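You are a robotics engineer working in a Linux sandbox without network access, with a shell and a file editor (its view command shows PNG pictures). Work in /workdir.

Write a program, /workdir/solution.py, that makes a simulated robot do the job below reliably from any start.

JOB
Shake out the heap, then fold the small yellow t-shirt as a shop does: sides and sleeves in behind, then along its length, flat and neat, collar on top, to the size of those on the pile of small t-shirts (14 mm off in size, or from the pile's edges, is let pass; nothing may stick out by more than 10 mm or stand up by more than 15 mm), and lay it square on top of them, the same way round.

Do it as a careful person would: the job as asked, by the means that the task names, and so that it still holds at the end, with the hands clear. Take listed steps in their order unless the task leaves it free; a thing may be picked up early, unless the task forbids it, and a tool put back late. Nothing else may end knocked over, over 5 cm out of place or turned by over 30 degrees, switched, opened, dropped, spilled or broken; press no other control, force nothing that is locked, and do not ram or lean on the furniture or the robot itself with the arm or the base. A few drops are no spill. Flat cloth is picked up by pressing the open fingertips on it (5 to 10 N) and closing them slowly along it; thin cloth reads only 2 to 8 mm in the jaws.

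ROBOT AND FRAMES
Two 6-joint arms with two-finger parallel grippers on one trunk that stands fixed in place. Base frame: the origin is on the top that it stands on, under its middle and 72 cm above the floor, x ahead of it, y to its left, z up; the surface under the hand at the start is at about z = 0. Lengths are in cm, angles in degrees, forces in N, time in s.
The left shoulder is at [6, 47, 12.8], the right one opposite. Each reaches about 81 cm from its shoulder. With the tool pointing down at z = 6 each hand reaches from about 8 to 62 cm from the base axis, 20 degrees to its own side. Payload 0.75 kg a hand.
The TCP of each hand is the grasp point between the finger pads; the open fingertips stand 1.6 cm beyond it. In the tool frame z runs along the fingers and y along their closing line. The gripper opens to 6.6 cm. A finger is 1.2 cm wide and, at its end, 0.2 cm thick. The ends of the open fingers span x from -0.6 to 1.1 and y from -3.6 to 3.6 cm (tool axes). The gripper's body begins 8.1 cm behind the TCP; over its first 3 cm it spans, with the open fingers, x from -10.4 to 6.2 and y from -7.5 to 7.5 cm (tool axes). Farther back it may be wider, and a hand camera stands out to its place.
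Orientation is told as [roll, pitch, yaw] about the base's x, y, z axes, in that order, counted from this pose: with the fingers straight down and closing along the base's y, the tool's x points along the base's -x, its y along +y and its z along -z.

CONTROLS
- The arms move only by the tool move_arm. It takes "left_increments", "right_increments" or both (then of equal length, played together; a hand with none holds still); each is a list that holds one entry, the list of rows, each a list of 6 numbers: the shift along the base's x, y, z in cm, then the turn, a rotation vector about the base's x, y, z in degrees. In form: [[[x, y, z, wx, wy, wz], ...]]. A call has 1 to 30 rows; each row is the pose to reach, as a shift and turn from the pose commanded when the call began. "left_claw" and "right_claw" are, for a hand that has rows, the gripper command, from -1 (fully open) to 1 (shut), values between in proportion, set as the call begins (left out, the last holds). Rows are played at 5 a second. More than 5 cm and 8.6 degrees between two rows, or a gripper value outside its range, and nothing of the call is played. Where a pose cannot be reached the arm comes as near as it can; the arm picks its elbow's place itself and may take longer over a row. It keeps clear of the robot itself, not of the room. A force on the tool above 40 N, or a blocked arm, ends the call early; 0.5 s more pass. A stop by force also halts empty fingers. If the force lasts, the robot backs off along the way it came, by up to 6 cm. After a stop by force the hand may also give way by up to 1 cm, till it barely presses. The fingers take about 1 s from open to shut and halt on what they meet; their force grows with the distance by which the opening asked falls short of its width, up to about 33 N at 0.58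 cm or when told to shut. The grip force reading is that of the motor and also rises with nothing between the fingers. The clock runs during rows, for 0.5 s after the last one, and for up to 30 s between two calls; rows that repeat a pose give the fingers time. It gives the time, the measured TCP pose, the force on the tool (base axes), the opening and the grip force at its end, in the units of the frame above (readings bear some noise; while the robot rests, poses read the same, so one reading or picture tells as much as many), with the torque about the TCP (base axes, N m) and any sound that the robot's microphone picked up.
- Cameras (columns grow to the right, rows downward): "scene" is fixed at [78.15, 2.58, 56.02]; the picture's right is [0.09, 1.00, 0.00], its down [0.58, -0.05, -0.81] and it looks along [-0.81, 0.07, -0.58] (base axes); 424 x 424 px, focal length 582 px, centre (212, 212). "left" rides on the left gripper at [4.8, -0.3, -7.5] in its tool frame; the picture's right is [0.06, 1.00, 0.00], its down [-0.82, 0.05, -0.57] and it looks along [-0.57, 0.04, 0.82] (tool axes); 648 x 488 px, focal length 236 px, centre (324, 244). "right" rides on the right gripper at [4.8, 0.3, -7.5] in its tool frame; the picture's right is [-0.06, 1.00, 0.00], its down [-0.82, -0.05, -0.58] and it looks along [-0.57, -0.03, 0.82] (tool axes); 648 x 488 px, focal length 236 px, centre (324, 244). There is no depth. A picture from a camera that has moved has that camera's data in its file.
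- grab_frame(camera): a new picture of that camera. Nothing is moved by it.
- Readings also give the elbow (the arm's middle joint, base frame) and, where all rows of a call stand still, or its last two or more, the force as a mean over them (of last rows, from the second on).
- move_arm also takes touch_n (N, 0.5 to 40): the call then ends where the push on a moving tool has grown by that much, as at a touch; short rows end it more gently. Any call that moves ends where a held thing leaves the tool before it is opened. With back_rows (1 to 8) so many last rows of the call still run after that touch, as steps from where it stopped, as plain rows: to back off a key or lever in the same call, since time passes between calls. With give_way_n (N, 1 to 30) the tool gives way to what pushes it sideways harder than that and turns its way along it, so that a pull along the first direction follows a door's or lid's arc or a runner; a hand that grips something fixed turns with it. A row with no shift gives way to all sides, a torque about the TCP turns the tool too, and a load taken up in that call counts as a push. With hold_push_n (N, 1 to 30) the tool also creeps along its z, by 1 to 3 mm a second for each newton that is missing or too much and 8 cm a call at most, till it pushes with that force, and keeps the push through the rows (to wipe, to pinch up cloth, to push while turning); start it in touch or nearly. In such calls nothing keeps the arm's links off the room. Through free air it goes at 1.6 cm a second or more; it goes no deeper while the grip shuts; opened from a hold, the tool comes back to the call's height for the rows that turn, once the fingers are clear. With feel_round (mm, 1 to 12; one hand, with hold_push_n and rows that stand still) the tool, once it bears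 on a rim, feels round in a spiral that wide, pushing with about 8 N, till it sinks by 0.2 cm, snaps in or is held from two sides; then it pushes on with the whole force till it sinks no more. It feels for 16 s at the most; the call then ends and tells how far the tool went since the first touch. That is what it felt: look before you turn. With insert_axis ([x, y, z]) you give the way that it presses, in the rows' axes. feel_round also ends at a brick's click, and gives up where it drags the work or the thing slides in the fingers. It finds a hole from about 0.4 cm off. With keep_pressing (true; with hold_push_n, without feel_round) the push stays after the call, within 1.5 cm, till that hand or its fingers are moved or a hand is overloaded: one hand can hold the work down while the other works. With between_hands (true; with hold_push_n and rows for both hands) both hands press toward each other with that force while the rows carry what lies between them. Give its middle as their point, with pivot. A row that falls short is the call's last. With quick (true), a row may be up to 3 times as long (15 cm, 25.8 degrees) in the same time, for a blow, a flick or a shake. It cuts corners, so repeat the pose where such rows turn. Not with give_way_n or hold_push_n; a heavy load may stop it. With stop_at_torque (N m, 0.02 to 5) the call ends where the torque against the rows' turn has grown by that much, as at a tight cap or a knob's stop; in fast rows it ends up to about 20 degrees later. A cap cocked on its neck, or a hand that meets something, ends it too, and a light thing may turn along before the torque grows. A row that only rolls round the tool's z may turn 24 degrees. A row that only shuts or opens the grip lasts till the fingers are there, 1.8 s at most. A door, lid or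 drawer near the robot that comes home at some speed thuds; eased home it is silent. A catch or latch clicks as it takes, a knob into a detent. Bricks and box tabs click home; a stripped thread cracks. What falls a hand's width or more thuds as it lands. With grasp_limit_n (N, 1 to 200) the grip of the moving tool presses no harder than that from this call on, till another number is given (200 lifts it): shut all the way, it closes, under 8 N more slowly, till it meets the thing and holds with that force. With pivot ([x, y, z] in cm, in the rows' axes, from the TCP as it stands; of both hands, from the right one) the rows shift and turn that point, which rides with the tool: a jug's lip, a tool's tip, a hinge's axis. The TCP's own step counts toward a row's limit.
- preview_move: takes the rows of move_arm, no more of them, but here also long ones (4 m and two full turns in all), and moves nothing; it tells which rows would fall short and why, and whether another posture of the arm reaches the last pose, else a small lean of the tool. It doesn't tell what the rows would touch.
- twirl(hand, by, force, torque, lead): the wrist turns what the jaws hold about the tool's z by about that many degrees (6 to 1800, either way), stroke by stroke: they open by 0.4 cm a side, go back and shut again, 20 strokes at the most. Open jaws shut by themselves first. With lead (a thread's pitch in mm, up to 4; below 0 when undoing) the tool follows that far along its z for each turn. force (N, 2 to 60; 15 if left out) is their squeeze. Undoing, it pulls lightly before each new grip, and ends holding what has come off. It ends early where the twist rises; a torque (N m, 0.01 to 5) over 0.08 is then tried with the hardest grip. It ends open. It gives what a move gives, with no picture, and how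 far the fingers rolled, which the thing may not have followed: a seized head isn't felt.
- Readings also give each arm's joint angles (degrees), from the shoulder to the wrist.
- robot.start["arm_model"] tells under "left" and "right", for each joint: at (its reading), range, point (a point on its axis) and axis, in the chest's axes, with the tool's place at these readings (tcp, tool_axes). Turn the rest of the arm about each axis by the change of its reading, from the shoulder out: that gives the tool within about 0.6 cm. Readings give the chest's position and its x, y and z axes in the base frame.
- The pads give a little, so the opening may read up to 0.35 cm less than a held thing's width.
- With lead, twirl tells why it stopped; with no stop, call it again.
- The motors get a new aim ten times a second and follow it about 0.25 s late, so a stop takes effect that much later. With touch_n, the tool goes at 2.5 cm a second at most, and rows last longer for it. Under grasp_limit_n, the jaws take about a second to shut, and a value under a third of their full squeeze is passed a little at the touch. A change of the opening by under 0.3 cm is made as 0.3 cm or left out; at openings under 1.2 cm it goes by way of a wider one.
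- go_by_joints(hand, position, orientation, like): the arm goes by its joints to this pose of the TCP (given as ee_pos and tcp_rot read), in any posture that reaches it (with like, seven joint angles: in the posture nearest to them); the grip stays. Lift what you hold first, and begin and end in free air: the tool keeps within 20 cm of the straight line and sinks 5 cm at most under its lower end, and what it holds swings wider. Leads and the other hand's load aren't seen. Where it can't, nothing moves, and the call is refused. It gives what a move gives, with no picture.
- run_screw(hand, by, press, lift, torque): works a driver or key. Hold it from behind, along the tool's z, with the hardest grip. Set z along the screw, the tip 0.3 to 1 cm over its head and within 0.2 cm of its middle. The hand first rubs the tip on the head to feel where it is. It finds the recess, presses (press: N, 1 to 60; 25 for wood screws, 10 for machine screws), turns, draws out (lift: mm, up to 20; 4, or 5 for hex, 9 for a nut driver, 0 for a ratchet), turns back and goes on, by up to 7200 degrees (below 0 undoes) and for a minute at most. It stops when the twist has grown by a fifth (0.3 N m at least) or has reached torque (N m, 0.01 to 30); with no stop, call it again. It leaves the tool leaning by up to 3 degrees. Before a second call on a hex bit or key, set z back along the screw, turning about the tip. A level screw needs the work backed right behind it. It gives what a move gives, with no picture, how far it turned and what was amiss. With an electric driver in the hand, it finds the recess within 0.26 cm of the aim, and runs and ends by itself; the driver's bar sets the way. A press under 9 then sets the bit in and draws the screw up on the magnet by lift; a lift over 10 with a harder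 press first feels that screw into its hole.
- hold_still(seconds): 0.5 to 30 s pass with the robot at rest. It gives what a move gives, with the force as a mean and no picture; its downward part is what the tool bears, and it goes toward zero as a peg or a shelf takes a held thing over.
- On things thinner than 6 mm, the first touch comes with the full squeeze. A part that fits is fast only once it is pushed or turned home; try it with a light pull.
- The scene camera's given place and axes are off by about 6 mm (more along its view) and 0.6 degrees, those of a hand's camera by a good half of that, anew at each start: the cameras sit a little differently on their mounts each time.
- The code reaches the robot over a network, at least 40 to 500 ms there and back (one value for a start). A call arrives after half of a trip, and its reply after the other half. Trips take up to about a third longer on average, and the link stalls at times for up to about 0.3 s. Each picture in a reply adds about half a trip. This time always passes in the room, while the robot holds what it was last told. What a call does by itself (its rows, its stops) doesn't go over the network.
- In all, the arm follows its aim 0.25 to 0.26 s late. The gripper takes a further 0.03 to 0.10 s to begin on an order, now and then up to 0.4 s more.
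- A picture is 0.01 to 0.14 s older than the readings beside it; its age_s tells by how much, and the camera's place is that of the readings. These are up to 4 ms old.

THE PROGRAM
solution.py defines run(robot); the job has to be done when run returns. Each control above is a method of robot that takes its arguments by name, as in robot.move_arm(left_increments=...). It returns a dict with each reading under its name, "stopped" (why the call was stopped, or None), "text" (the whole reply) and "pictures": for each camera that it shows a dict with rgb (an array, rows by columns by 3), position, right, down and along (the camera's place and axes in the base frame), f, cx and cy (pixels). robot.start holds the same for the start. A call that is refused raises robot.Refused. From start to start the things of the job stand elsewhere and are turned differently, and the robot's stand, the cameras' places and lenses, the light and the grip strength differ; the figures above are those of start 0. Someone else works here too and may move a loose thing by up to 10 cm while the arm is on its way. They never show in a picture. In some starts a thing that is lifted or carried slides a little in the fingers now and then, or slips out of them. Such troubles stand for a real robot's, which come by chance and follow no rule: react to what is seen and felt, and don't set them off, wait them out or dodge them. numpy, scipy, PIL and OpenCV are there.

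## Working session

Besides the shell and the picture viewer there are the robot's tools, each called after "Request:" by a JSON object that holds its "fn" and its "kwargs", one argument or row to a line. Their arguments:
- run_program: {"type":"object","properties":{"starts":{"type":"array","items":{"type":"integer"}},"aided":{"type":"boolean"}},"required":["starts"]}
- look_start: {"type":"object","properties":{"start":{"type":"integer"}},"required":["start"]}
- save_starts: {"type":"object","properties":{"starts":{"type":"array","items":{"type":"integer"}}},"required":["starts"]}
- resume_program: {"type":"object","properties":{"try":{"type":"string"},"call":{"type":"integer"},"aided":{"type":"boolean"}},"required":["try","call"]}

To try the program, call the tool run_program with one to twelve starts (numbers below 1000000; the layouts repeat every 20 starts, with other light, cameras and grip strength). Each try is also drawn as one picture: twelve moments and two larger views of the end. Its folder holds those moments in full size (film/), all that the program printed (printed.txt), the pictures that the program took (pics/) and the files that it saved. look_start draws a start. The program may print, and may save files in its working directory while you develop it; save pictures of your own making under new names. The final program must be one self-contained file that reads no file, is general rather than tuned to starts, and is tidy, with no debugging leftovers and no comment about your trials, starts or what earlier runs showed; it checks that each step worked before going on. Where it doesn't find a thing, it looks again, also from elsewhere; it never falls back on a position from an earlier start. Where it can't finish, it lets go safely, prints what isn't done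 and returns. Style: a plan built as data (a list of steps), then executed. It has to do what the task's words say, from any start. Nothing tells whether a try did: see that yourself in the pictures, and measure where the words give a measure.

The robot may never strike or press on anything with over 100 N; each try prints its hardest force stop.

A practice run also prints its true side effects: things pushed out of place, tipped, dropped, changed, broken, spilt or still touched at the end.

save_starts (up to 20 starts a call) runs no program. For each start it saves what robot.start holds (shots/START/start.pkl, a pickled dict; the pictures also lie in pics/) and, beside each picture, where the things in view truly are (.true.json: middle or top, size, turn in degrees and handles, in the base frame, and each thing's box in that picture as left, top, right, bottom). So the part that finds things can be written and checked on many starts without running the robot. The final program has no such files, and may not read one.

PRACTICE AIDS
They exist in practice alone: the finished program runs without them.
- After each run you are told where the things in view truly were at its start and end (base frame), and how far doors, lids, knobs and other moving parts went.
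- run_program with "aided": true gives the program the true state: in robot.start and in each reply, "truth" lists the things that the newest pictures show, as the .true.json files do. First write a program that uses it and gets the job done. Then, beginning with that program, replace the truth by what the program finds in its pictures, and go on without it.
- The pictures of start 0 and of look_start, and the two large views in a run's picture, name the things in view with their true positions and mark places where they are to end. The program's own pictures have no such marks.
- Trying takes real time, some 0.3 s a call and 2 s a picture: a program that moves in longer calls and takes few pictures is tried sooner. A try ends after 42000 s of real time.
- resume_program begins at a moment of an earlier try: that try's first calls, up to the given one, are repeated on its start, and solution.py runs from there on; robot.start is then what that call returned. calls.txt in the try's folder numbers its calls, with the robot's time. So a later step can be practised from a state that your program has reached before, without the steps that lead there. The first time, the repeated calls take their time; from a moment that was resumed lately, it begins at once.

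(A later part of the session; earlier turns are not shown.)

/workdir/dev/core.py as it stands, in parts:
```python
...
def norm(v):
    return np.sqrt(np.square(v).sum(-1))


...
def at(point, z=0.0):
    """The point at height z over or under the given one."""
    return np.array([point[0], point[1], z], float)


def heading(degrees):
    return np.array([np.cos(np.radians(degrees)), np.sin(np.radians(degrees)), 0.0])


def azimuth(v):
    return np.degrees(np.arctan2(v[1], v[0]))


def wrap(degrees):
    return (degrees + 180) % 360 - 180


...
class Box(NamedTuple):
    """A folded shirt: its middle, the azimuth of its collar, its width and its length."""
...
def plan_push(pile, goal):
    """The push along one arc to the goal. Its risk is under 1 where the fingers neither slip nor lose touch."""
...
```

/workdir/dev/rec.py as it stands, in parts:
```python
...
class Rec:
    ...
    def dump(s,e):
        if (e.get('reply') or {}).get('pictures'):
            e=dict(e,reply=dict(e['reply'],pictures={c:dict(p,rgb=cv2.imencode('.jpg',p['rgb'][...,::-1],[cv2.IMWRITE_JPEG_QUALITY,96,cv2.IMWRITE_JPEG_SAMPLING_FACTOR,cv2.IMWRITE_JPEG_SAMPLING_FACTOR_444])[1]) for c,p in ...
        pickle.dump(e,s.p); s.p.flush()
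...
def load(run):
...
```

```bash
cd /workdir && cat src/i_job.py; cat dev/t56.py; cat dev/wrap.py; cat build.sh
```

```text
# ---------------------------------------------------------------- the job

# Places (x, y, z, yaw, lean) of the left and the right hand from which the cameras' errors are found.
LOOKOUTS = [((22, 14, 21, 0, 0), (30, -35, 21, 0, 0)), ((38, 14, 16, -90, 0), (34, -30, 28, 90, 0)),
            ((36, 14, 26, -50, 28), (32, -16, 18, 60, 0))]
# Slants and bearings for close looks at the pile: from over its middle, and from over each of its corners.
SIGHTS = ((8, 90), (25, 45), (25, 135), (25, 225), (25, 315))
NUDGES = (0.4, 0.8)  # How deep the sides of the folded shirt are nudged in, and once more if that is not enough.
MOST_SHAKES, MOST_LAYINGS, MOST_SETBACKS = 30, 4, 16


class Job(Hands):
    """The steps of the job. Each one ends by looking whether it has worked."""

    def __init__(self, robot):
        super().__init__(robot)
        self.scene = self.cloth = self.frame = self.pile = self.home = self.hem = self.stacked = None
        self.folded, self.spent = [], []
        self.shakes = self.hem_shakes = self.layings = 0

    def take(self, *arguments, **options):
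        self.cloth = None
        super().take(*arguments, **options)

    def look_over(self):
        views = [self.look(camera, picture) for camera, picture in self.robot.start["pictures"].items()
                 if self.state is self.robot.start or camera == "scene"]
        self.scene = next(view for view in views if view.camera == "scene")
        stations = [{hand: Pose(np.array(tip, float), attitude(yaw, lean, outward(hand, tip)))
                     for hand, (*tip, yaw, lean) in zip(HANDS, places)} for places in LOOKOUTS]
        for station in stations + [PARK]:
            self.move(station, step=10, rest=1)
            views += [self.look(hand) for hand in HANDS]
        self.errors, support = fit_camera_errors(views)
        self.robot.say("cal", support, {k: np.round(v, 3).tolist() for k, v in self.errors.items()})  # DEV
        self.take_stock(*HANDS)
        if min(support.values()) < 100:
            raise Setback("the cameras do not agree")
        self.cloth = Cloth([view for view in views if view.camera in HANDS])
        self.pile = next(filter(None, map(pile_in, views)), None)
        self.find_pile()

    # ------------------------------------------------------------ shaking out

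    def shake_out(self):
        """Hangs the shirt by two ends, then by its hem, until it lies flat and face up with its collar away."""
        self.folded, self.hem_shakes = [], 0
        while True:
            cloth = self.cloth = self.cloth or self.survey()
            if cloth.patch.area < 60:
                self.look_over()
                raise Setback("the shirt is not in sight")
            match = best_match(cloth.patch)
            flat = match.filled > 0.8 and all(match.near(place, side, 4.5) > 0.25
                                              for place in (NECK, HEM_CORNER) for side in (1, -1))
            face_up = flowers_face_up(cloth, match.frame) if flat else None
            self.robot.say("state", round(match.score, 2), round(match.filled, 2), flat, face_up, round(match.frame.up))  # DEV
            placed = abs(wrap(match.frame.up - FOLDING_PLACE.up)) < 15 and norm(match.frame.origin - FOLDING_PLACE.origin) < 8
            if face_up and placed and not hem_rolled(cloth.patch, match.frame):
                self.frame, self.hem = match.frame, None
                return
            self.shakes += 1
            if self.shakes > MOST_SHAKES:
                raise Setback("the shirt will not lie flat")
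            ends = [end for end in cloth.loose_ends() if self.pile.beyond(end.point) > 3.5]
            hems = self.likely_hems(cloth, ends, match, face_up) if len(ends) > 1 and self.hem_shakes < 3 else []
            if not any(self.hang_by_hem(cloth, *hem) for hem in hems):
                self.hem, self.hem_shakes = None, 0
                if not self.shake_by_ends(cloth, ends):
                    self.draw_in(cloth)

    def likely_hems(self, cloth, ends, match, face_up):
        """Pairs of corners that may be the hem's, and whether the first of them is known to be the left hand's."""
        matched = {hand: match.frame.point(HEM_CORNER, SIDE[hand] * (-1 if face_up is False else 1)) for hand in HANDS}
        for places, known in filter(None, [face_up is not None and (matched, True), self.hem,
                                           match.score > 0.36 and (matched, False)]):
            corners = [min(ends, key=lambda end: norm(end.point - places[hand]) - 3 * end.worth) for hand in HANDS]
            if all(norm(corner.point - places[hand]) < 4 for hand, corner in zip(HANDS, corners)):
                yield corners, known
        corners = max(itertools.combinations(ends, 2), key=lambda pair: cloth.hem_likeness(*pair))
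        if cloth.hem_likeness(*corners) > 0.25:
            yield corners, False

    def hang_by_hem(self, cloth, corners, known):
        """Lays the shirt out from its hem; if that would leave it face down, lays it sideways to change hands."""
        grips = [corner_grip(corner) for corner in corners]

        def route(shares):
            hang = Hang(shares, HEM_DROP, HEM_SPAN)
            crossed = abs(wrap(azimuth(grips[0].point - grips[1].point) - 90)) > 125
            if not known or (shares["left"] is grips[0]) != crossed:
                return hang.lift() + hang.lay(SIDEWAYS if known and crossed else INWARD)

        try:
            hold = choose_hold(grips, route)
        except Setback:
            return False
        hang, right_way = Hang(hold.grips, HEM_DROP, HEM_SPAN), hold.grips["left"] is grips[0] if known else None
        shows = [] if known else showing_places(hang, hold.stances, self.scene)[:5:4]
        self.take(cloth, hold)
        self.hem, self.hem_shakes = None, self.hem_shakes + 1
        self.carry(hang.lift(*shows[0]) if shows else hang.lift(), step=7)
        for middle, line in shows:
            if right_way is None:
                self.carry([hang.held(middle, HEM_DROP + 5, line)], rest=2)
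                right_way = front_faces_away(self.look("scene"), *(self.pose(hand).tip for hand in HANDS))
                self.robot.say("facing", right_way, middle, line)  # DEV
        lay = hang.lay(SIDEWAYS if right_way is False else INWARD)
        self.carry(lay[:-1], step=6)
        self.let_go(lay[-1])
        self.hem = ({OTHER[hand] if right_way is False else hand: at(pose.tip) for hand, pose in lay[-1].items()},
                    right_way is not None)
        self.robot.say("did", "swap" if right_way is False else "hem")  # DEV
        return True

    def shake_by_ends(self, cloth, ends):
        """Shakes the shirt by two clear corners that lie far apart, at best by one that hung low the time before."""
        def promise(pair):
            fresh = any(all(norm(end.point - point) > 12 for point in self.spent) for end in pair)
            return norm(pair[0].point - pair[1].point) * np.prod([min(end.worth, 0.45) for end in pair]) * (0.6 + fresh)

        def route(shares):
            return Hang(shares, END_DROP).lift() + Hang(shares, END_DROP, WIDEST_SPAN).lay(AWAY)

        pairs = [pair for pair in itertools.combinations(ends, 2) if norm(pair[0].point - pair[1].point) > 12]
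        for pair in sorted(pairs, key=promise, reverse=True)[:6]:
            with contextlib.suppress(Setback):
                hold = choose_hold([corner_grip(end) for end in pair], route)
                break
        else:
            return False
        hang = Hang(hold.grips, END_DROP)
        self.take(cloth, hold, flat=False)
        self.carry(hang.lift(), step=8)
        self.draw_taut(hang)
        self.play({hand: [self.aim[hand].shifted(-6 * UP)] * 2 + [self.aim[hand]] * 2 for hand in HANDS}, quick=True)
        self.check_hold()
        lay = hang.lay(AWAY)
        self.carry(lay[:-1], step=6)
        self.let_go(lay[-1])
        self.spent = [at(pose.tip) for pose in lay[-1].values()]
        self.robot.say("did (ends)", round(hang.span, 1))  # DEV
        return True

    def draw_taut(self, hang):
        """Parts the hands until the cloth holds them back."""
        self.take_stock(*HANDS)
        while hang.span < WIDEST_SPAN:
            hang.span = min(max(hang.span + 5, 25), WIDEST_SPAN)
            self.carry(hang.lift()[-1:])
            reached = norm(self.pose("left").tip - self.pose("right").tip)
            self.robot.say("stretch", round(hang.span, 1), round(reached, 1))  # DEV
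            if hang.span - reached > 1.8:
                hang.span = reached - 1
                return

    def draw_in(self, cloth):
        """Picks the shirt up with one hand, wherever it can be pinched, and draws it out in the middle of the table."""
        cloth = Cloth(cloth.views, 3.0)
        spots = MAP[cloth.patch.depth > 2]
        beyond = self.pile.beyond(spots)

        def route(shares):
            return [{hand: wish(tip) for hand in shares} for tip in
                    (at(grip.point, 25), at(MIDDLE - (6, 0, 0), 40), at(MIDDLE + (10, 0, 0), 5), at(MIDDLE + (14, 0, 0), 1))]

        for k in np.random.default_rng(self.shakes).permutation(np.flatnonzero(abs(beyond - 1) > 4))[:20]:
            grip = Grip(spots[k], 0, 90, 4.5)
            with contextlib.suppress(Setback):
                hold = choose_hold([grip], route)
                break
        else:
            raise Setback("no hand can get at the shirt")
        floor = PILE_HEIGHT if beyond[k] < 0 else 0.0
        self.take(Cloth(cloth.views, floor + 2), hold, floor, flat=False)
        self.carry(route(hold.grips), step=6)
        self.let_go()
        self.robot.say("did draw")  # DEV

    # ------------------------------------------------------------ folding

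    def check_folds(self):
        """Finds the shirt anew, and whether it lies flat with the folded sides tucked in."""
        if self.cloth is None:
            self.cloth = self.survey(0.7 if self.folded else 0.3)
            if self.cloth.patch.area < 380:
                raise Spoilt("the shirt is bunched up")
            across, down = PATTERN.T
            limits = [side * (crease(side, down) + 0.7 if side in self.folded else CUFF_TOP[0]) for side in (-1, 1)]
            match = Match(self.cloth.patch, self.frame, np.c_[np.clip(across, *limits), down])
            self.frame = match.frame
            across, down = self.frame.place(self.cloth.patch.outline).T
            self.robot.say("edges", np.round(self.frame.origin, 1), round(self.frame.up), round(match.filled, 2), round(match.score, 2), np.round([extent(self.cloth.patch, self.frame, 0, d, 3.5) for d in (4, 11, 17, 25, 31)], 1).T.tolist(), self.robot.shirt and self.robot.shirt["top_z"])  # DEV
            if match.filled < 0.8 or any((side * across - crease(side, down)).max() > 3.5 for side in self.folded):
                raise Spoilt("the shirt does not lie flat with its sides in")
        return self.cloth

    def fold_side(self, side):
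        cloth, frame = self.check_folds(), self.frame
        goal = Frame(frame.point((1.5, 0), side), frame.up) if self.folded else FOLDING_PLACE

        def route(grips):
            return side_route(grips, frame, goal, side)

        hold = choose_hold(side_grips(cloth.patch, frame, side), route)
        stations = route(hold.grips)
        self.take(cloth, hold)
        self.carry(stations[:4], step=3.5)
        self.level_hands()
        self.carry(stations[4:-1], step=2.5)
        self.let_go(stations[-1], 2.2)
        self.robot.say("folded", side)  # DEV
        self.frame, self.folded = goal, self.folded + [side]
        self.check_folds()

    def level_hands(self):
        """Count the next move from the heights that the hands have got to, and keep the pull between them."""
        for hand in HANDS:
            rise = (self.pose(hand).tip - self.aim[hand].tip)[2] * UP
            self.command[hand], self.aim[hand] = self.command[hand].shifted(rise), self.aim[hand].shifted(rise)

    def fold_onto_pile(self):
        cloth, frame = self.check_folds(), self.frame
        top, bottom = extent(cloth.patch, frame, 1, 0, 5.5)
        down = (top + bottom - HEM_MIDDLE[1]) / 2 + UPPER_HALF
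        right, left = extent(cloth.patch, frame, 0, down)
        fold = Frame(frame.point(((left + right) / 2, down)), frame.up)

        grips = [Grip(frame.point((across, down)), frame.up, 0, LIFT_GAP, keeps_lean=True)
                 for across in (left - LIFT_INSET, right + LIFT_INSET)]
        span = left - right - 2 * LIFT_INSET - 1
        self.take(cloth, choose_hold(grips, lambda shares: shares["left"] is grips[0] and length_route(span, fold, self.pile)))
        span = norm(self.taken_at["left"].tip - self.taken_at["right"].tip) + LIFT_STRETCH
        self.robot.say("pinched", [self.gap(h) for h in HANDS], self.stances, round(span, 1))  # DEV
        self.take_stock(*HANDS)
        self.carry(length_route(span, fold, self.pile)[:3], step=3.5, rest=1)
        self.look("scene")  # DEV
        for seen in filter(None, (pile_in(self.look(hand)) for hand in HANDS)):
            if norm(seen.centre - self.pile.centre) > 2.5:
                self.pile = seen._replace(up=self.pile.up + wrap(2 * (seen.up - self.pile.up)) / 2)
                self.carry(length_route(span, fold, self.pile)[2:3], step=3.5, rest=1)
        stations = length_route(span, fold, self.pile)
        for leg in stations[3:4], stations[4:-2], stations[-2:-1]:
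            self.take_stock(*HANDS)
            self.carry(leg, step=3.3)
            self.robot.say("laid", [(np.round(self.pose(h).tip - self.aim[h].tip, 1).tolist(), self.gap(h)) for h in HANDS])  # DEV
        self.let_go(stations[-1], 2.8)
        self.robot.say("folded length", round(top, 1), round(bottom, 1), round(left - right, 1))  # DEV
        self.layings += 1
        self.park()
        stack = self.stack_in([self.look("right")])
        if not stack or norm(stack.patch.centre - self.pile.centre) > 5:
            raise Spoilt("the shirt is not on the pile")

    def pat_flat(self):
        self.park()
        first, *stations = pat_route(self.pile)
        self.go(*way(self.aim, first), step=10, rest=1, gaps={"right": 3.0})
        self.take_stock("right")
        self.go(*stations, step=3.1)

    def square_sides(self, depth):
        self.park()
        high, low, *stations = square_route(self.pile, depth)
        self.go(*way(self.aim, high), low, step=9, rest=1, gaps=dict.fromkeys(HANDS, 2.5))
        self.take_stock(*HANDS)
        self.go(*stations, step=2.3)

    def neaten(self):
        for depth in NUDGES:
            self.pat_flat()
            self.square_sides(depth)
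            if not (amiss := self.measure_stack()):
                return
        if self.layings < MOST_LAYINGS:
            raise Spoilt(amiss)

    # ------------------------------------------------------------ the pile

    def stack_in(self, views):
        """The yellow shirt on the pile."""
        cloth = Cloth(views, STACK_HEIGHT, self.pile.beyond(MAP) < 10)
        return cloth if cloth.sights[0].area > 150 else None

    def pile_under(self, shirt):
        """The pile has moved as the shirt on it has."""
        was, pile = self.stacked
        return pile._replace(centre=shirt.frame.point(was.frame.place(pile.centre)), up=pile.up + shirt.up - was.up)

    def find_pile(self):
        """Looks at the pile from close by, and round about if it is not where it was."""
        self.park()
        places = [self.pile.centre] if self.pile else []
        for place, sight in itertools.product(places + [at((32, y)) for y in (-30, -45, -15)], SIGHTS[:2]):
            view = self.look_from(at(place, PILE_HEIGHT), *sight)
            stack = self.stacked and self.stack_in([view])
            pile = self.pile_under(fit_box(stack.patch, self.pile.up)) if stack else pile_in(view)
            if pile:
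                self.pile = pile
                self.robot.say("pile", np.round(pile.centre[:2], 1), round(pile.up), [(t["centre"][:2], round(wrap(t["yaw"] + 90))) for k, t in sorted(self.robot.things.items())[::-1] if "folded" in k])  # DEV
                return
        raise Setback("the pile is not in sight")

    def slide_pile(self, pushes):
        self.park()
        for _, push in sorted(pushes, key=lambda option: option[0])[:200]:
            with contextlib.suppress(Setback):
                hand, approach, stations = push_poses(push)
                break
        else:
            raise Setback("no hand can slide the pile")
        self.robot.say("push", hand, np.round(push.goal.centre[:2], 1), round(push.goal.up), "risk", round(push.risk, 2))  # DEV
        self.go(*approach, stations[0], step=9, rest=1, gaps={hand: FULL_GAP})
        self.take_stock(hand)
        self.pile = push.goal
        self.go(*stations[1:-2], step=2)
        self.go(*stations[-2:])
        self.find_pile()

    def fetch_pile(self):
        self.find_pile()
        self.home = self.home or self.pile
        for _ in range(4):
            if out_of_hand(self.pile) < 0.5:
                self.park()
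                return
            self.slide_pile(pushes_into_reach(self.pile, self.check_folds().patch.outline))
        raise Setback("the pile is not within reach of both hands")

    def return_pile(self):
        if self.home is None:
            return
        self.find_pile()
        for _ in range(4):
            if norm(self.pile.centre - self.home.centre) < 2.7 and abs(wrap(self.pile.up - self.home.up)) < 17:
                return
            self.slide_pile(pushes_toward(self.pile, self.home))
        raise Setback("the pile is not back in its place")

    def clear_pile(self):
        """Takes the shirt away if it has come to lie on the pile or against it."""
        self.stacked = None
        for _ in range(3):
            self.cloth = self.survey()
            if not (self.pile.beyond(self.cloth.patch.outline) < 0.5).any():
                with contextlib.suppress(Setback):
                    return self.find_pile()
            self.draw_in(self.cloth)
        raise Setback("the shirt is still on the pile")

    def measure_stack(self):
        """What is amiss with the shirt on the pile, if anything."""
        self.park()
        stack = self.stack_in([self.look_from(at(self.pile.centre, STACK_HEIGHT), slant, self.pile.up + bearing)
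                               for slant, bearing in SIGHTS])
        self.park()
        if not stack:
            raise Spoilt("the shirt is not on the pile")
        self.stacked = fit_box(stack.sights[0], self.pile.up), self.pile
        found = faults(stack, self.pile)
        self.robot.say("box", *faults.note, "top", self.robot.shirt and self.robot.shirt["top_z"], found)  # DEV
        return found and "the folded shirt " + " and ".join(found)

    def report(self):
        amiss = self.measure_stack()
        print(f"Not done: {amiss}" if amiss else "The shirt lies folded on the pile.")


class Step(NamedTuple):
    name: str
    action: object
    arguments: tuple = ()


SLIDE_BACK = Step("slide the pile back to its place", Job.return_pile)
PLAN = [Step("find the heap and the pile", Job.look_over),
        Step("shake the shirt out and lay it face up", Job.shake_out),
        Step("fold one side and its sleeve in behind", Job.fold_side, (-1,)),
        Step("fold the other side and its sleeve in behind", Job.fold_side, (1,)),
        Step("slide the pile to where both hands reach it", Job.fetch_pile),
        Step("fold the shirt along its length onto the pile", Job.fold_onto_pile),
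        Step("pat the shirt flat and neat", Job.neaten),
        SLIDE_BACK,
        Step("look the finished pile over", Job.report)]
START_OVER = [Step("take the shirt off the pile", Job.clear_pile), SLIDE_BACK, *PLAN[1:]]


def run(robot):
    job, steps, setbacks = Job(robot), list(PLAN), 0
    while steps:
        try:
            steps[0].action(job, *steps[0].arguments)
            steps.pop(0)
        except (Setback, robot.Refused) as trouble:
            print(f"Could not {steps[0].name}: {trouble}")
            robot.say("setback", steps[0].name[:9], trouble)  # DEV
            job.put_down()
            setbacks += 1
            if isinstance(trouble, Spoilt):
                steps = list(START_OVER)
            if setbacks >= MOST_SETBACKS:
                print("Not done: " + "; ".join(step.name for step in steps))
                steps = [SLIDE_BACK] if setbacks == MOST_SETBACKS else []
    job.park()
import re,sys,ast,glob,numpy as np,pickle
from core import *
R=[]
for d in sorted(glob.glob('/workdir/runs/01[2-9]_start*')):
    try: L=[l for l in open(d+'/trace.txt') if '>> pile' in l or '>> push' in l]
    except Exception: continue
    def pl(l):
        m=re.match(r'\s*>> pile \[(.*?)\] (-?\d+) (\[.*\])',l)
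        if not m: return None
        own=[float(v) for v in m.group(1).split()]; t=ast.literal_eval(m.group(3))
        return Box(at(own),float(m.group(2)),16.3,17.8),[Box(at(a),b,16.3,17.8) for a,b in t]
    for a,b,c in zip(L,L[1:],L[2:]):
        m=re.match(r'\s*>> push (\w+) \[(.*?)\] (-?\d+) risk (.*)',b)
        if not m or '>> pile' not in a or '>> pile' not in c or not pl(a) or not pl(c): continue
        (o0,t0),(o1,t1)=pl(a),pl(c); g=o0._replace(centre=at([float(v) for v in m.group(2).split()]),up=float(m.group(3)))
        if abs(wrap(o0.up-t0[0].up))>30 or len(t0)<2: continue
        p=plan_push(o0,g); spin=wrap(g.up-o0.up); ch=g.centre-o0.centre; sl=wrap(azimuth(ch)-spin/2-p.facing)
        asp=wrap(t1[0].up-t0[0].up); ach=t1[0].centre-t0[0].centre; asl=wrap(azimuth(ach)-asp/2-p.facing)
        f=heading(p.facing+spin); e=t1[0].centre-g.centre; al=(p.touch-o0.centre)@heading(p.facing+90)
        R.append((d[-12:],m.group(1),wrap(p.facing-o0.up),norm(ch),spin,sl,al,float(m.group(4)),norm(ach),asp,asl,wrap(t1[0].up-g.up),e@f,e@cross(UP,f),norm(t1[0].centre-t1[1].centre)-norm(t0[0].centre-t0[1].centre)))
R=[r for r in R if not('154' in r[0] and r[3]<3)]
for r in sorted(R,key=lambda r:(r[2],r[4]/r[3])): print('%s %-5s side %4.0f len %4.1f spin %4.0f slant %4.0f along %4.1f risk %.2f | len %4.1f spin %4.0f slant %4.0f | err up %4.0f fwd %4.1f lat %4.1f slabs %4.1f'%r)


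STARTS=[150,151,152,153,154,155,156,157,158,159,160,161]
run_job=run
def run(robot):
    global UPPER_HALF, TUCK
    R=Rec(robot,limit=200); n=start_number(); k=STARTS.index(n) if n in STARTS else n%12
    TUCK=(22,26)[k%2]; UPPER_HALF=(17.9,17.9,17.5)[k%3]
    R.say('variant',TUCK,UPPER_HALF)
    try: run_job(R)
    except TimeoutError: R.say('timeout')
    except Exception: R.say('crash',traceback.format_exc())
#!/bin/sh
# build.sh [final]
cd /workdir; cat src/[a-z]_*.py > dev/core.py
if [ "$1" = final ]; then grep -v '# DEV$' dev/core.py > solution.py
else (cat dev/core.py; sed '/^def load/,$d' dev/rec.py; cat dev/wrap.py) > solution.py; fi
```

```bash
cd /workdir/dev && cat > t58.py <<'EOF'
import re,sys,ast,glob,numpy as np,pickle
from core import *
R=[]
for d in sorted(glob.glob('/workdir/runs/01[2-8]_start*')):
    try: L=[l for l in open(d+'/trace.txt') if '>> pile' in l or '>> push' in l]
    except Exception: continue
    def pl(l):
        m=re.match(r'\s*>> pile \[(.*?)\] (-?\d+) (\[.*\])',l)
        if not m: return None
        own=[float(v) for v in m.group(1).split()]; t=ast.literal_eval(m.group(3))
        return Box(at(own),float(m.group(2)),16.3,17.8),[Box(at(a),b,16.3,17.8) for a,b in t]
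    for a,b,c in zip(L,L[1:],L[2:]):
        m=re.match(r'\s*>> push (\w+) \[(.*?)\] (-?\d+) risk (.*)',b)
        if not m or '>> pile' not in a or '>> pile' not in c or not pl(a) or not pl(c): continue
        (o0,t0),(o1,t1)=pl(a),pl(c); g=o0._replace(centre=at([float(v) for v in m.group(2).split()]),up=float(m.group(3)))
        if abs(wrap(o0.up-t0[0].up))>30 or len(t0)<2: continue
        p=plan_push(o0,g)
        R.append(dict(run=d[-12:],hand=m.group(1),own=(*o0.centre[:2],o0.up),goal=(*g.centre[:2],g.up),t0=(*t0[0].centre[:2],t0[0].up),t1=(*t1[0].centre[:2],t1[0].up),own1=(*o1.centre[:2],o1.up),touch=p.touch,facing=p.facing,risk=p.risk))
pickle.dump(R,open('pushes.pk','wb'))
print(len(R))
for r in sorted(R,key=lambda r:(round(wrap(r['facing']-r['own'][2])/90),wrap(r['goal'][2]-r['own'][2])/np.hypot(*np.subtract(r['goal'],r['own'])[:2])))[::2]:
    ch=at(np.subtract(r['goal'],r['own']));sp=wrap(r['goal'][2]-r['own'][2]); ach=at(np.subtract(r['t1'],r['t0'])); asp=wrap(r['t1'][2]-r['t0'][2])
    al=(r['touch']-at(r['own']))@heading(r['facing']+90)
    print('%s %s at %3.0f %3.0f f %4.0f L %4.1f sp %3.0f sl %3.0f al %4.1f | L %4.1f sp %3.0f sl %3.0f'%(r['run'][-3:],r['hand'][0],*r['own'][:2],wrap(r['facing']),norm(ch),sp,wrap(azimuth(ch)-sp/2-r['facing']),al,norm(ach),asp,wrap(azimuth(ach)-asp/2-r['facing'])))
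EOF
OMP_NUM_THREADS=1 python3 t58.py; grep '>>' ../runs/018_start157/trace.txt | grep -E 'pile|push' | cut -c1-150 | head -30
```

```text
239
154 r at  35 -41 f   37 L  0.9 sp  -3 sl -17 al  3.2 | L  0.0 sp   0 sl -37
t67 r at  33 -37 f -165 L  8.3 sp   3 sl  10 al -1.8 | L  8.6 sp   0 sl   8
t66 r at  32 -29 f -155 L  4.0 sp   7 sl  12 al -2.8 | L  4.6 sp  -1 sl  -1
115 r at  32 -41 f  169 L  3.5 sp   9 sl  13 al -3.1 | L  3.8 sp  -2 sl   3
t49 r at  34 -16 f -177 L  3.6 sp  10 sl   1 al -1.5 | L  3.0 sp   8 sl   7
129 r at  32 -16 f  -83 L  9.1 sp -44 sl   8 al  1.2 | L  8.9 sp -37 sl  -0
t89 r at  34 -16 f  -85 L  9.8 sp -42 sl   1 al  1.8 | L 10.2 sp -45 sl   0
t77 r at  36 -15 f  -81 L 10.7 sp -41 sl   9 al  0.5 | L 11.5 sp -43 sl   9
t40 r at  29 -17 f  -73 L 10.1 sp -38 sl   5 al  1.0 | L 11.0 sp -36 sl   5
120 r at  30 -16 f  -75 L 10.7 sp -36 sl   1 al  1.4 | L  9.6 sp -37 sl -10
116 r at  36 -15 f  -71 L 16.3 sp -50 sl   0 al  1.4 | L 16.2 sp -54 sl   2
t96 r at  36 -15 f  -72 L 16.5 sp -49 sl  -0 al  1.4 | L 16.5 sp -51 sl   1
136 r at  36 -14 f  -72 L 16.9 sp -49 sl   0 al  1.4 | L 15.8 sp -53 sl  -2
156 r at  36 -14 f  -73 L 17.0 sp -48 sl   1 al  1.2 | L 16.4 sp -54 sl   0
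154 r at  36 -42 f  135 L  2.2 sp  -5 sl  -7 al  2.0 | L  2.1 sp  -6 sl -11
123 r at  28 -18 f  -69 L 13.8 sp -28 sl  -7 al  1.9 | L 12.1 sp -32 sl  -7
151 r at  32 -16 f  -68 L 14.9 sp -28 sl  12 al -0.8 | L 13.0 sp -32 sl  12
t61 r at  27 -20 f  -67 L 21.1 sp -39 sl  -2 al  1.2 | L 19.9 sp -45 sl   2
t41 r at  28 -20 f  -68 L 22.0 sp -38 sl  -4 al  1.4 | L 21.4 sp -38 sl  -3
161 r at  29 -18 f  -67 L 23.8 sp -39 sl  -7 al  1.8 | L 22.5 sp -43 sl  -5
141 r at  30 -18 f  -69 L 24.2 sp -38 sl  -6 al  1.6 | L 22.5 sp -43 sl  -6
131 r at  36 -15 f  -71 L 15.7 sp -24 sl  -1 al  0.9 | L 14.5 sp -29 sl  -2
t58 r at  32 -18 f  -68 L 14.7 sp -22 sl  -3 al  1.2 | L 14.5 sp -25 sl  -1
153 r at  32 -17 f  -65 L 25.4 sp -31 sl  -1 al  0.7 | L 24.0 sp -35 sl   1
113 r at  33 -17 f  -67 L 25.8 sp -30 sl  -2 al  0.8 | L 24.2 sp -35 sl  -0
t53 r at  34 -18 f  -68 L 24.1 sp -28 sl  -3 al  0.9 | L 23.7 sp -31 sl   0
153 r at  32 -16 f  -67 L 26.3 sp -29 sl  -1 al  0.6 | L 25.6 sp -28 sl   1
115 r at  29 -18 f  -69 L 23.5 sp -23 sl -10 al  1.9 | L 22.8 sp -31 sl   3
135 r at  32 -18 f  -70 L 23.4 sp -21 sl -15 al  2.7 | L 22.1 sp -27 sl  -9
t84 r at  29 -18 f  -65 L 29.9 sp -18 sl -18 al  2.9 | L 28.9 sp -17 sl -14
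t67 r at  27 -19 f  -61 L 21.3 sp -11 sl -28 al  3.9 | L 18.3 sp -14 sl  -4
t68 r at  28 -19 f  -68 L 21.8 sp -10 sl -11 al  1.8 | L 20.5 sp -18 sl  -1
148 r at  30 -18 f  -68 L 23.1 sp -10 sl -15 al  2.4 | L 20.7 sp -16 sl -12
124 r at  30 -19 f  -71 L 28.9 sp -12 sl -17 al  2.7 | L 27.6 sp -15 sl -15
t54 r at  29 -19 f  -65 L 24.2 sp  -8 sl  -3 al  0.5 | L 23.1 sp -16 sl   1
119 r at  29 -18 f  -69 L 16.8 sp  -4 sl -19 al  2.9 | L 15.2 sp  -9 sl  -5
152 r at  30 -18 f  -69 L 15.3 sp  -3 sl -23 al  3.6 | L 14.0 sp  -6 sl -20
t94 r at  29 -18 f  -69 L 25.0 sp  -4 sl  -2 al  0.3 | L 23.8 sp -11 sl   1
134 r at  31 -17 f  -70 L 25.3 sp  -3 sl  -6 al  0.8 | L 23.5 sp -10 sl  -3
t99 r at  29 -16 f  -75 L 18.9 sp   1 sl -16 al  2.3 | L 17.6 sp  -4 sl  -9
t70 r at  28 -20 f  -58 L 15.6 sp   4 sl  -4 al  0.4 | L 14.3 sp  -3 sl   5
t50 r at  28 -20 f  -61 L 15.2 sp   7 sl  -4 al  0.3 | L 14.9 sp  -5 sl  -2
105 r at  29 -17 f  -65 L 11.7 sp   8 sl -29 al  3.9 | L  8.9 sp   2 sl  -8
145 r at  28 -19 f  -65 L  9.7 sp   7 sl -21 al  2.8 | L  7.9 sp   2 sl -10
150 r at  29 -18 f  -67 L 16.2 sp  13 sl  -6 al  0.4 | L 14.4 sp   6 sl  -0
157 l at  39 -15 f  -83 L  2.6 sp  20 sl -40 al  2.0 | L  1.3 sp   4 sl   4
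t45 r at  25 -20 f   33 L  4.6 sp -10 sl   5 al  0.3 | L  3.7 sp  -6 sl   3
t45 r at  25 -21 f   33 L  5.0 sp -10 sl   6 al  0.1 | L  0.4 sp   1 sl  -7
t66 r at  25 -20 f   32 L  3.6 sp  -5 sl   3 al  0.2 | L  2.6 sp  -4 sl   2
t85 r at  26 -19 f   27 L  4.0 sp  -5 sl   1 al  0.5 | L  2.9 sp  -3 sl  -1
159 r at  26 -19 f   25 L  4.2 sp  -5 sl   9 al -0.8 | L  3.7 sp  -6 sl   0
t83 r at  28 -16 f   17 L  3.3 sp   0 sl   3 al -0.4 | L  2.2 sp  -1 sl   2
t92 r at  26 -18 f   23 L  4.5 sp   0 sl -10 al  1.6 | L  3.7 sp   2 sl   3
112 r at  27 -18 f   22 L  3.3 sp   0 sl -11 al  1.8 | L  2.2 sp   2 sl   4
119 r at  27 -19 f   20 L  3.2 sp   0 sl  12 al -1.9 | L  2.0 sp  -1 sl  -5
135 r at  27 -20 f   21 L  5.4 sp   0 sl  10 al -1.6 | L  4.7 sp  -1 sl  14
148 r at  27 -19 f   22 L  3.3 sp   0 sl  13 al -2.1 | L  2.8 sp   1 sl   5
155 r at  27 -19 f   22 L  3.4 sp   0 sl   8 al -1.2 | L  2.7 sp  -1 sl   0
t67 r at  20 -22 f   24 L  8.9 sp   5 sl   4 al -0.9 | L  7.6 sp   4 sl  -0
t48 r at  26 -18 f   17 L  2.6 sp   5 sl -13 al  1.1 | L  1.8 sp   3 sl   4
157 r at  36 -15 f   -2 L  2.8 sp  15 sl  14 al -3.2 | L  2.6 sp   8 sl   5
154 r at  36 -40 f  -52 L  1.1 sp  -4 sl   5 al  1.0 | L  0.0 sp   0 sl  52
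154 r at  36 -40 f  -54 L  0.6 sp  -2 sl  16 al -0.9 | L  0.0 sp   0 sl  54
154 r at  36 -40 f  -53 L  1.1 sp  -3 sl  -2 al  1.6 | L  0.0 sp   0 sl  53
154 r at  36 -40 f  -53 L  1.1 sp  -3 sl  -2 al  1.6 | L  0.0 sp   0 sl  53
154 r at  36 -40 f  -53 L  1.1 sp  -3 sl   2 al  0.9 | L  0.0 sp   0 sl  53
154 r at  36 -40 f  -53 L  1.1 sp  -3 sl   2 al  0.9 | L  0.0 sp   0 sl  53
154 r at  36 -40 f  -53 L  1.1 sp  -3 sl   2 al  0.9 | L  0.0 sp   0 sl  53
154 r at  35 -40 f  -53 L  1.2 sp  -3 sl   6 al  0.3 | L  0.0 sp   0 sl  53
154 r at  36 -40 f  -53 L  1.2 sp  -3 sl  -1 al  1.2 | L  0.0 sp   0 sl  53
154 r at  36 -40 f  -53 L  1.3 sp  -3 sl -13 al  3.0 | L  0.0 sp   0 sl  53
154 r at  36 -40 f  -54 L  1.1 sp  -2 sl   3 al  0.4 | L  0.0 sp   0 sl  54
154 r at  36 -40 f  -54 L  1.2 sp  -2 sl  -4 al  1.4 | L  0.0 sp   0 sl  54
130 r at  36 -33 f  127 L 17.0 sp -15 sl -10 al  1.9 | L 16.2 sp -11 sl -10
105 r at  29 -29 f  123 L 11.8 sp -10 sl -28 al  3.9 | L 10.7 sp  -5 sl  -6
125 r at  29 -29 f  122 L 12.0 sp -10 sl -27 al  3.9 | L 10.4 sp  -5 sl -14
t50 r at  36 -33 f  126 L 16.3 sp -10 sl  -7 al  1.4 | L 15.5 sp  -5 sl  -3
t70 r at  35 -33 f  126 L 16.3 sp -10 sl  -8 al  1.4 | L 15.6 sp  -6 sl  -4
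t65 r at  29 -29 f  122 L 11.0 sp  -5 sl -23 al  3.6 | L  9.9 sp   0 sl  -4
t99 r at  29 -35 f  106 L 20.2 sp  -5 sl -19 al  2.9 | L 18.6 sp  -2 sl -11
t67 r at  25 -40 f  108 L 21.7 sp   0 sl -28 al  3.9 | L 18.5 sp   6 sl  -5
t94 r at  37 -42 f  107 L 26.2 sp   0 sl  -4 al  0.6 | L 25.0 sp   5 sl  -2
114 r at  36 -42 f  107 L 26.3 sp   0 sl  -5 al  0.7 | L 25.5 sp   5 sl  -2
132 r at  29 -33 f  108 L 15.9 sp   0 sl -23 al  3.5 | L 14.4 sp   4 sl -23
128 r at  31 -41 f  102 L 25.7 sp   0 sl -12 al  1.8 | L 24.3 sp   5 sl -12
154 r at  36 -42 f  107 L 26.1 sp   0 sl  -5 al  0.7 | L 25.2 sp   5 sl  -4
t44 r at  28 -47 f   97 L 30.5 sp   5 sl -13 al  1.8 | L 29.0 sp   8 sl  -3
122 r at  33 -41 f  104 L 24.3 sp   5 sl  -9 al  1.1 | L 23.0 sp   9 sl  -7
148 r at  31 -41 f  102 L 23.7 sp   5 sl -13 al  1.7 | L 22.0 sp  10 sl  -8
t42 r at  33 -41 f  104 L 22.3 sp   5 sl  -5 al  0.6 | L 21.6 sp   9 sl  -4
124 r at  28 -48 f   97 L 30.6 sp  10 sl -16 al  2.1 | L 28.9 sp  13 sl -17
t68 r at  31 -41 f  102 L 22.9 sp  10 sl -12 al  1.6 | L 21.1 sp  14 sl  -8
153 r at  38 -42 f   93 L 26.9 sp  15 sl   6 al -1.1 | L 26.1 sp  18 sl   1
135 r at  29 -41 f   89 L 24.2 sp  20 sl -11 al  1.2 | L 21.4 sp  23 sl  -6
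115 r at  29 -41 f   88 L 24.0 sp  20 sl -11 al  1.1 | L 22.4 sp  23 sl  -1
133 r at  36 -42 f   83 L 26.1 sp  25 sl   8 al -1.6 | L 25.5 sp  29 sl   1
113 r at  36 -42 f   83 L 25.9 sp  25 sl   8 al -1.6 | L 25.8 sp  29 sl  -1
t53 r at  36 -42 f   84 L 24.2 sp  25 sl  10 al -1.9 | L 24.1 sp  29 sl  -3
153 r at  37 -41 f   79 L 25.2 sp  30 sl  11 al -2.2 | L 24.8 sp  34 sl   1
138 r at  34 -32 f   91 L 15.9 sp  20 sl   5 al -1.3 | L 15.4 sp  25 sl  -3
t58 r at  34 -32 f   90 L 15.4 sp  20 sl  11 al -2.2 | L 14.7 sp  25 sl  -3
t71 r at  37 -30 f   85 L 15.0 sp  20 sl  11 al -2.2 | L 14.3 sp  25 sl  -1
121 r at  28 -42 f   74 L 24.9 sp  35 sl  -6 al  0.2 | L 22.9 sp  38 sl  -2
t41 r at  28 -42 f   74 L 22.8 sp  35 sl  -4 al -0.1 | L 22.0 sp  40 sl  -5
151 r at  37 -30 f   84 L 15.4 sp  25 sl  14 al -2.8 | L 14.7 sp  27 sl  12
123 r at  28 -32 f   83 L 15.3 sp  25 sl -12 al  0.9 | L 13.7 sp  29 sl  -7
103 r at  28 -32 f   82 L 15.1 sp  25 sl -11 al  0.7 | L 13.6 sp  28 sl  -5
t71 r at  37 -29 f   79 L 14.7 sp  25 sl  11 al -2.3 | L 14.6 sp  30 sl  -2
t61 r at  28 -40 f   68 L 22.5 sp  45 sl  -2 al -0.7 | L 21.8 sp  50 sl  -5
156 r at  34 -31 f   59 L 16.6 sp  45 sl  16 al -3.7 | L 16.9 sp  48 sl   0
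116 r at  34 -31 f   59 L 16.5 sp  45 sl  17 al -3.8 | L 16.2 sp  49 sl   0
t80 r at  30 -27 f   69 L 12.0 sp  35 sl  -6 al -0.5 | L 11.2 sp  39 sl  -8
160 r at  30 -27 f   69 L 11.6 sp  35 sl  -1 al -1.2 | L 11.5 sp  39 sl  -7
156 r at  34 -31 f   53 L 14.8 sp  45 sl  21 al -3.9 | L 14.2 sp  48 sl   7
t77 r at  36 -26 f   58 L 11.8 sp  40 sl  20 al -3.9 | L 10.8 sp  42 sl   8
t69 r at  31 -25 f   54 L 10.0 sp  40 sl  17 al -3.9 | L 10.1 sp  44 sl  -2
157 r at  36 -26 f   59 L 10.6 sp  45 sl  12 al -3.8 | L 10.7 sp  30 sl  12
t89 r at  31 -25 f   53 L  9.0 sp  45 sl  11 al -3.9 | L  9.7 sp  43 sl   1
149 r at  31 -25 f   53 L  8.1 sp  45 sl  17 al -3.9 | L  8.8 sp  41 sl   4
157 r at  39 -16 f  101 L  0.9 sp  10 sl   5 al -3.9 | L  0.7 sp   2 sl  -4
  >> pile [ 35.7 -25.6] -31 [([35.3, -25.9], -32), ([35.4, -26.3], -33)]
  >> pile [ 35.7 -25.6] -31 [([35.3, -25.9], -32), ([35.4, -26.3], -33)]
  >> push right [ 35. -15.] 14 risk 1.06
  >> pile [ 36.4 -14.9] -2 [([36.1, -15.2], -2), ([36.4, -15.3], -3)]
  >> push right [ 39. -14.] 13 risk 1.36
  >> pile [ 39.  -14.6] 7 [([38.7, -14.9], 6), ([38.6, -15.0], 5)]
  >> push left [ 38. -17.] 27 risk 1.91
  >> pile [ 39.3 -15.8] 11 [([39.0, -16.2], 10), ([38.9, -16.3], 9)]
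  >> push right [ 39. -15.] 21 risk 2.96
  >> pile [ 39.1 -15.1] 12 [([38.9, -15.5], 12), ([38.8, -15.6], 11)]
  >> setback slide the the pile is not within reach of both hands
  >> pile [ 39.2 -15.1] 13 [([38.9, -15.5], 12), ([38.8, -15.6], 11)]
  >> push right [ 39. -14.] 13 risk 0.21
  >> pile [ 39.  -14.4] 15 [([38.8, -14.8], 15), ([38.7, -14.9], 13)]
  >> pile [ 39.  -14.4] 15 [([38.8, -14.8], 15), ([38.7, -14.9], 13)]
  >> pile [ 39.  -14.4] 15 [([38.8, -14.8], 15), ([38.7, -14.9], 13)]
  >> setback slide the no hand can slide the pile
  >> pile [ 39.  -14.4] 16 [([38.8, -14.8], 15), ([38.7, -14.9], 13)]
  >> setback slide the no hand can slide the pile
  >> pile [ 39.1 -14.4] 15 [([38.8, -14.8], 15), ([38.7, -14.9], 13)]
  >> setback slide the no hand can slide the pile
  >> pile [ 39.  -14.4] 15 [([38.8, -14.8], 15), ([38.7, -14.9], 13)]
  >> setback slide the no hand can slide the pile
  >> pile [ 39.  -14.4] 15 [([38.8, -14.8], 15), ([38.7, -14.9], 13)]
  >> setback slide the no hand can slide the pile
  >> pile [ 39.  -14.4] 16 [([38.8, -14.8], 15), ([38.7, -14.9], 13)]
  >> setback slide the no hand can slide the pile
  >> pile [ 39.1 -14.4] 15 [([38.8, -14.8], 15), ([38.7, -14.9], 13)]
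  >> setback slide the no hand can slide the pile
  >> pile [ 39.  -14.4] 15 [([38.8, -14.8], 15), ([38.7, -14.9], 13)]
```

```bash
cd /workdir && cat dev/fake.py | head -120; cat dev/dry.sh; for i in $(seq 0 19); do python3 - <<EOF
import json,glob
f=sorted(glob.glob('/workdir/shots/$i/pics/*scene*.true.json'))[0]
t=json.load(open(f))
L=t if isinstance(t,list) else t.get('things',t)
print($i,[(x['name'][:12],x.get('centre'),x.get('yaw')) for x in L if 'white' in x['name']])
EOF
done
```

```text
"""Kinematic stand-in with a paper shirt: only for catching crashes, reach and row limits."""
import pickle, numpy as np, sys, os, importlib.util, json, glob, cv2
from scipy.spatial.transform import Rotation as Rot
import core
from core import at,norm,unit,heading,azimuth,Frame,UP
class Fake:
    class Refused(Exception): pass
    def __init__(s,n):
        s.start=pickle.load(open(f'/workdir/shots/{n%20}/start.pkl','rb')); s.T={}; s.rng=np.random.default_rng(n)
        for f in glob.glob(f'/workdir/shots/{n%20}/pics/*.true.json'):
            for t in json.load(open(f))['things']: s.T[t['name']]=t
        s.start['truth']=list(s.T.values()); s.st=dict(s.start); s.k=0; s.X=None; s.held={}; s.top=0; s.up=1
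        g=np.array([(a,d) for a in np.arange(-21,21,.3) for d in np.arange(0,36,.3) if cv2.pointPolygonTest(np.float32(core.PATTERN),(a,d),True)>=.2])
        H,C=core.HEM_CORNER,core.CUFF_TOP
        s.U=np.r_[[(-H[0],H[1]),H,C,(-C[0],C[1]),core.NAPE],g]
        s.fl=np.array([norm(s.U-(a,7.8))<1 for a in(-4.4,0,4.4)]); s.start['pictures']={c:s.grab_frame(c)['pictures'][c] for c in s.start['pictures']}
    def truth(s):
        if s.X is not None: s.T['small yellow t-shirt']=dict(s.T['small yellow t-shirt'],own_corners=s.X[:4].round(1).tolist(),neck=s.X[4].round(1).tolist())
        return list(s.T.values())
    def tip(s,h):
        M=Rot.from_euler('xyz',s.st[h+'_tcp_rot'],degrees=True).as_matrix(); return np.array(s.st[h+'_ee_pos'])-1.6*M[:,2],M
    def grab_frame(s,camera):
        p=dict(s.start['pictures'][camera])
        if camera!='scene':
            t,M=s.tip(camera); M0=Rot.from_euler('xyz',s.start[camera+'_tcp_rot'],degrees=True).as_matrix(); D=M@M0.T
            p['position']=s.st[camera+'_ee_pos']+D@np.subtract(p['position'],s.start[camera+'_ee_pos'])
            for k in('right','down','along'): p[k]=D@p[k]
        im=np.zeros_like(p['rgb']); im[:]=(170,115,70); ax=np.array([p['right'],p['down'],p['along']]).T
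        def dots(X,col):
            L=(X-p['position'])@ax; L=L[L[:,2]>2]
            for l in L: cv2.circle(im,(int(16*(p['cx']-.5+p['f']*l[0]/l[2])),int(16*(p['cy']-.5+p['f']*l[1]/l[2]))),int(16*.25*p['f']/l[2]),col,-1,shift=4)
        w=s.T['folded white t-shirt']; u=w['yaw']+90; F=Frame(at(w['centre'],3.5)+7.8*heading(u)+.5*heading(u+90),u); k=(abs(s.U[:,0])<8)&(s.U[:,1]<17.6)
        dots(F.point(s.U[k]),(215,212,208))
        q=norm((s.U-(0,0))/(5.2,5.5)); dots(F.point(s.U[(q>.7)&(q<.95)]),(185,182,180))
        for f,c in zip(s.fl,((215,70,60),(130,80,170),(215,70,60))): dots(F.point(s.U[f]),c)
        X=s.X
        if X is None:
            c=np.array(s.T['small yellow t-shirt']['own_corners'])[[0,2,3]]; X=np.array([at(c[0]+a*(c[1]-c[0])+b*(c[2]-c[0]),.3) for a in np.arange(0,1,.012) for b in np.arange(0,1-a,.012)])
        up=s.up
        if len(s.held)==2 and s.top>30 and s.X is not None:
            l,r=s.tip('left')[0],s.tip('right')[0]; X=(l+r)/2+np.outer(s.U[:,0],unit(l-r))+np.outer(s.U[:,1]-34,UP)
            up=(norm(s.held['left']-s.X[0])<norm(s.held['left']-s.X[1]))==((p['position']-l)@np.cross(l-r,UP)>0)
        dots(X,(190,165,70))
        if s.X is not None and up:
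            for f,c in zip(s.fl,((215,90,60),(130,90,140),(215,90,60))): dots(X[f],c)
        p['rgb']=im; return {'pictures':{camera:p},'text':'taken','truth':s.truth()}
    def drop(s):
        A=np.array(list(s.held.values())); B=np.array([at(s.tip(h)[0]) for h in s.held])
        if s.top>26 and len(A)==2:
            U=s.U[[2,3]][::s.rng.choice([1,-1])] if s.X is None else s.U[[norm(s.X-a).argmin() for a in A]]
            e=unit(U[0]-U[1]); q=s.U-U.mean(0); E=unit(B[0]-B[1]); N=np.cross(E,UP); N*=np.sign(N@([29,4,0]-B.mean(0))); d=q@[e[1],-e[0]]
            s.X=B.mean(0)+np.outer(q@e,E)+np.outer(abs(d) if s.X is None else d*np.sign(d.mean()),N)+.3*UP
            s.up=np.cross(s.X[4]-s.X[0],s.X[1]-s.X[0])[2]<0
        elif s.X is None: pass
        elif len(A)==1: s.X=(s.X-s.X.mean(0))*[1,1,0]+B[0]-(9,0,-.3)
        elif s.top>17.5:
            e=unit(A[0]-A[1]); q=s.X-A.mean(0); E=unit(B[0]-B[1]); s.X=B.mean(0)+np.outer(q@e,E)+np.outer(abs(q@np.cross(e,UP)),np.cross(E,UP))+5*UP; s.up=1
        elif len(A)==2 and norm(A[0]-A[1])>24:
            e=unit(A[0]-A[1]); n=np.cross(e,UP); q=s.X-A.mean(0); d=q@n; E=unit(B[0]-B[1]); s.X=B.mean(0)+np.outer(q@e,E)+np.outer(abs(d)*np.sign(d.mean()),np.cross(E,UP))+.3*UP
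        elif norm(A-B).max()>5 and norm(B-at(s.X.mean(0))).min()<norm(A-at(s.X.mean(0))).max()+3:
            for a,b in zip(A,B):
                e=unit(a-b); d=(s.X-(a+b)/2)@e; k=(d>0)&((norm(s.X-a)<14)|(norm(a-b)>26)); s.X=s.X-np.outer(2*d*k,e)
        s.held={}; s.top=0
    def move_arm(s,**k):
        s.st=dict(s.st); s.k+=1
        if any(k.get(h+'_claw',1)<1 for h in s.held): s.drop()
        for h in('left','right'):
            if h+'_increments' not in k: continue
            rows=np.array(k[h+'_increments'][0]); assert 1<=len(rows)<=30; q=3 if k.get('quick') else 1
            a=np.r_[np.zeros((1,6)),rows]; assert np.linalg.norm(np.diff(a[:,:3],axis=0),axis=1).max()<=5*q,'step'
            r=Rot.from_rotvec(a[:,3:],degrees=True); assert np.degrees((r[1:]*r[:-1].inv()).magnitude()).max()<=8.6*q,'turn'
            R0=Rot.from_euler('xyz',s.st[h+'_tcp_rot'],degrees=True)
            if h in s.held: s.top=max(s.top,s.st[h+'_ee_pos'][2]+rows[:,2].max()-1.6)
            s.st[h+'_ee_pos']=list(np.round(s.st[h+'_ee_pos']+rows[-1,:3],2)); s.st[h+'_tcp_rot']=list(np.round((r[-1]*R0).as_euler('xyz',degrees=True),1))
            if h+'_claw' in k:
                assert -1<=k[h+'_claw']<=1; s.st[h+'_finger_gap']=max(.4,3.3*(1-k[h+'_claw']))
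                if k[h+'_claw']==1: s.held[h]=at(s.tip(h)[0])
        s.st['t']+=len(rows)*.2+.7+2*('hold_push_n' in k); s.st['truth']=s.truth()
        return s.st
if __name__=='__main__':
    sp=importlib.util.spec_from_file_location('sol','/workdir/solution.py'); m=importlib.util.module_from_spec(sp); sp.loader.exec_module(m)
    m.fit_camera_errors=core.fit_camera_errors=lambda V:({k:0*v for k,v in core.SPREAD.items()},{'left':999,'right':999})
    m.MOST_LAYINGS=core.MOST_LAYINGS=int(os.environ.get("ML",1))
    op=m.push_poses
    def pp(p):
        r=op(p); f.T['folded white t-shirt']=dict(f.T['folded white t-shirt'],centre=list(at(p.goal.centre,3)),yaw=p.goal.up-90)
        if f.X is not None and f.X[:,2].mean()>4: f.X=p.goal.centre+(f.X-p.pile.centre)@core.turn((p.goal.up-p.pile.up)*UP).T
        return r
    m.push_poses=core.push_poses=pp
    for n in sys.argv[1:]:
        os.makedirs(f'/tmp/f_start{n}',exist_ok=True); os.chdir(f'/tmp/f_start{n}'); f=Fake(int(n)); m.run(f); print(n,'t',round(f.st['t']),'off',None if f.X is None else np.round((f.X.min(0)+f.X.max(0))/2-f.T['folded white t-shirt']['centre'],1))
        os.system("grep '>>' trace.txt | grep -i 'setback' | cut -c1-150; rm -f log.pk")
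#!/bin/bash
cd /workdir && ./build.sh; cd dev; L=("$@"); h=$(( (${#L[@]}+1)/2 ))
OMP_NUM_THREADS=1 python3 fake.py ${L[@]:0:$h} > /tmp/a.txt 2>&1 &
OMP_NUM_THREADS=1 python3 fake.py ${L[@]:$h} > /tmp/b.txt 2>&1; wait
for n in $@; do echo -n "== $n "; grep '>>' /tmp/f_start$n/trace.txt | grep 'variant\|did\|setback\|folded\|push \|facing\|crash\|pinched' | cut -c6-70 | head -22 | tr '\n' ';'; echo; done; grep -hv '>>' /tmp/a.txt /tmp/b.txt | uniq | cut -c1-200; for n in $@; do grep -A30 '>> crash' /tmp/f_start$n/trace.txt | tail -7; done
0 [('folded white', [29.0, -26.8, 3.0], -112.0)]
1 [('folded white', [27.6, -42.1, 3.0], -107.0)]
2 [('folded white', [33.8, -41.1, 3.0], -75.0)]
3 [('folded white', [28.0, -32.2, 3.0], -97.0)]
4 [('folded white', [27.2, -47.7, 3.0], -84.0)]
5 [('folded white', [28.9, -29.0, 3.0], -58.0)]
6 [('folded white', [30.0, -31.6, 3.0], -59.0)]
7 [('folded white', [25.7, -41.2, 3.0], -72.0)]
8 [('folded white', [30.1, -40.9, 3.0], -78.0)]
9 [('folded white', [31.1, -24.8, 3.0], -127.0)]
10 [('folded white', [36.2, -32.7, 3.0], -53.0)]
11 [('folded white', [36.9, -30.6, 3.0], -96.0)]
12 [('folded white', [29.1, -32.9, 3.0], -71.0)]
13 [('folded white', [36.2, -42.6, 3.0], -97.0)]
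14 [('folded white', [36.5, -41.6, 3.0], -73.0)]
15 [('folded white', [29.2, -41.0, 3.0], -91.0)]
16 [('folded white', [33.6, -31.3, 3.0], -121.0)]
17 [('folded white', [35.3, -25.9, 3.0], -122.0)]
18 [('folded white', [34.7, -31.8, 3.0], -89.0)]
19 [('folded white', [29.1, -35.2, 3.0], -74.0)]
```

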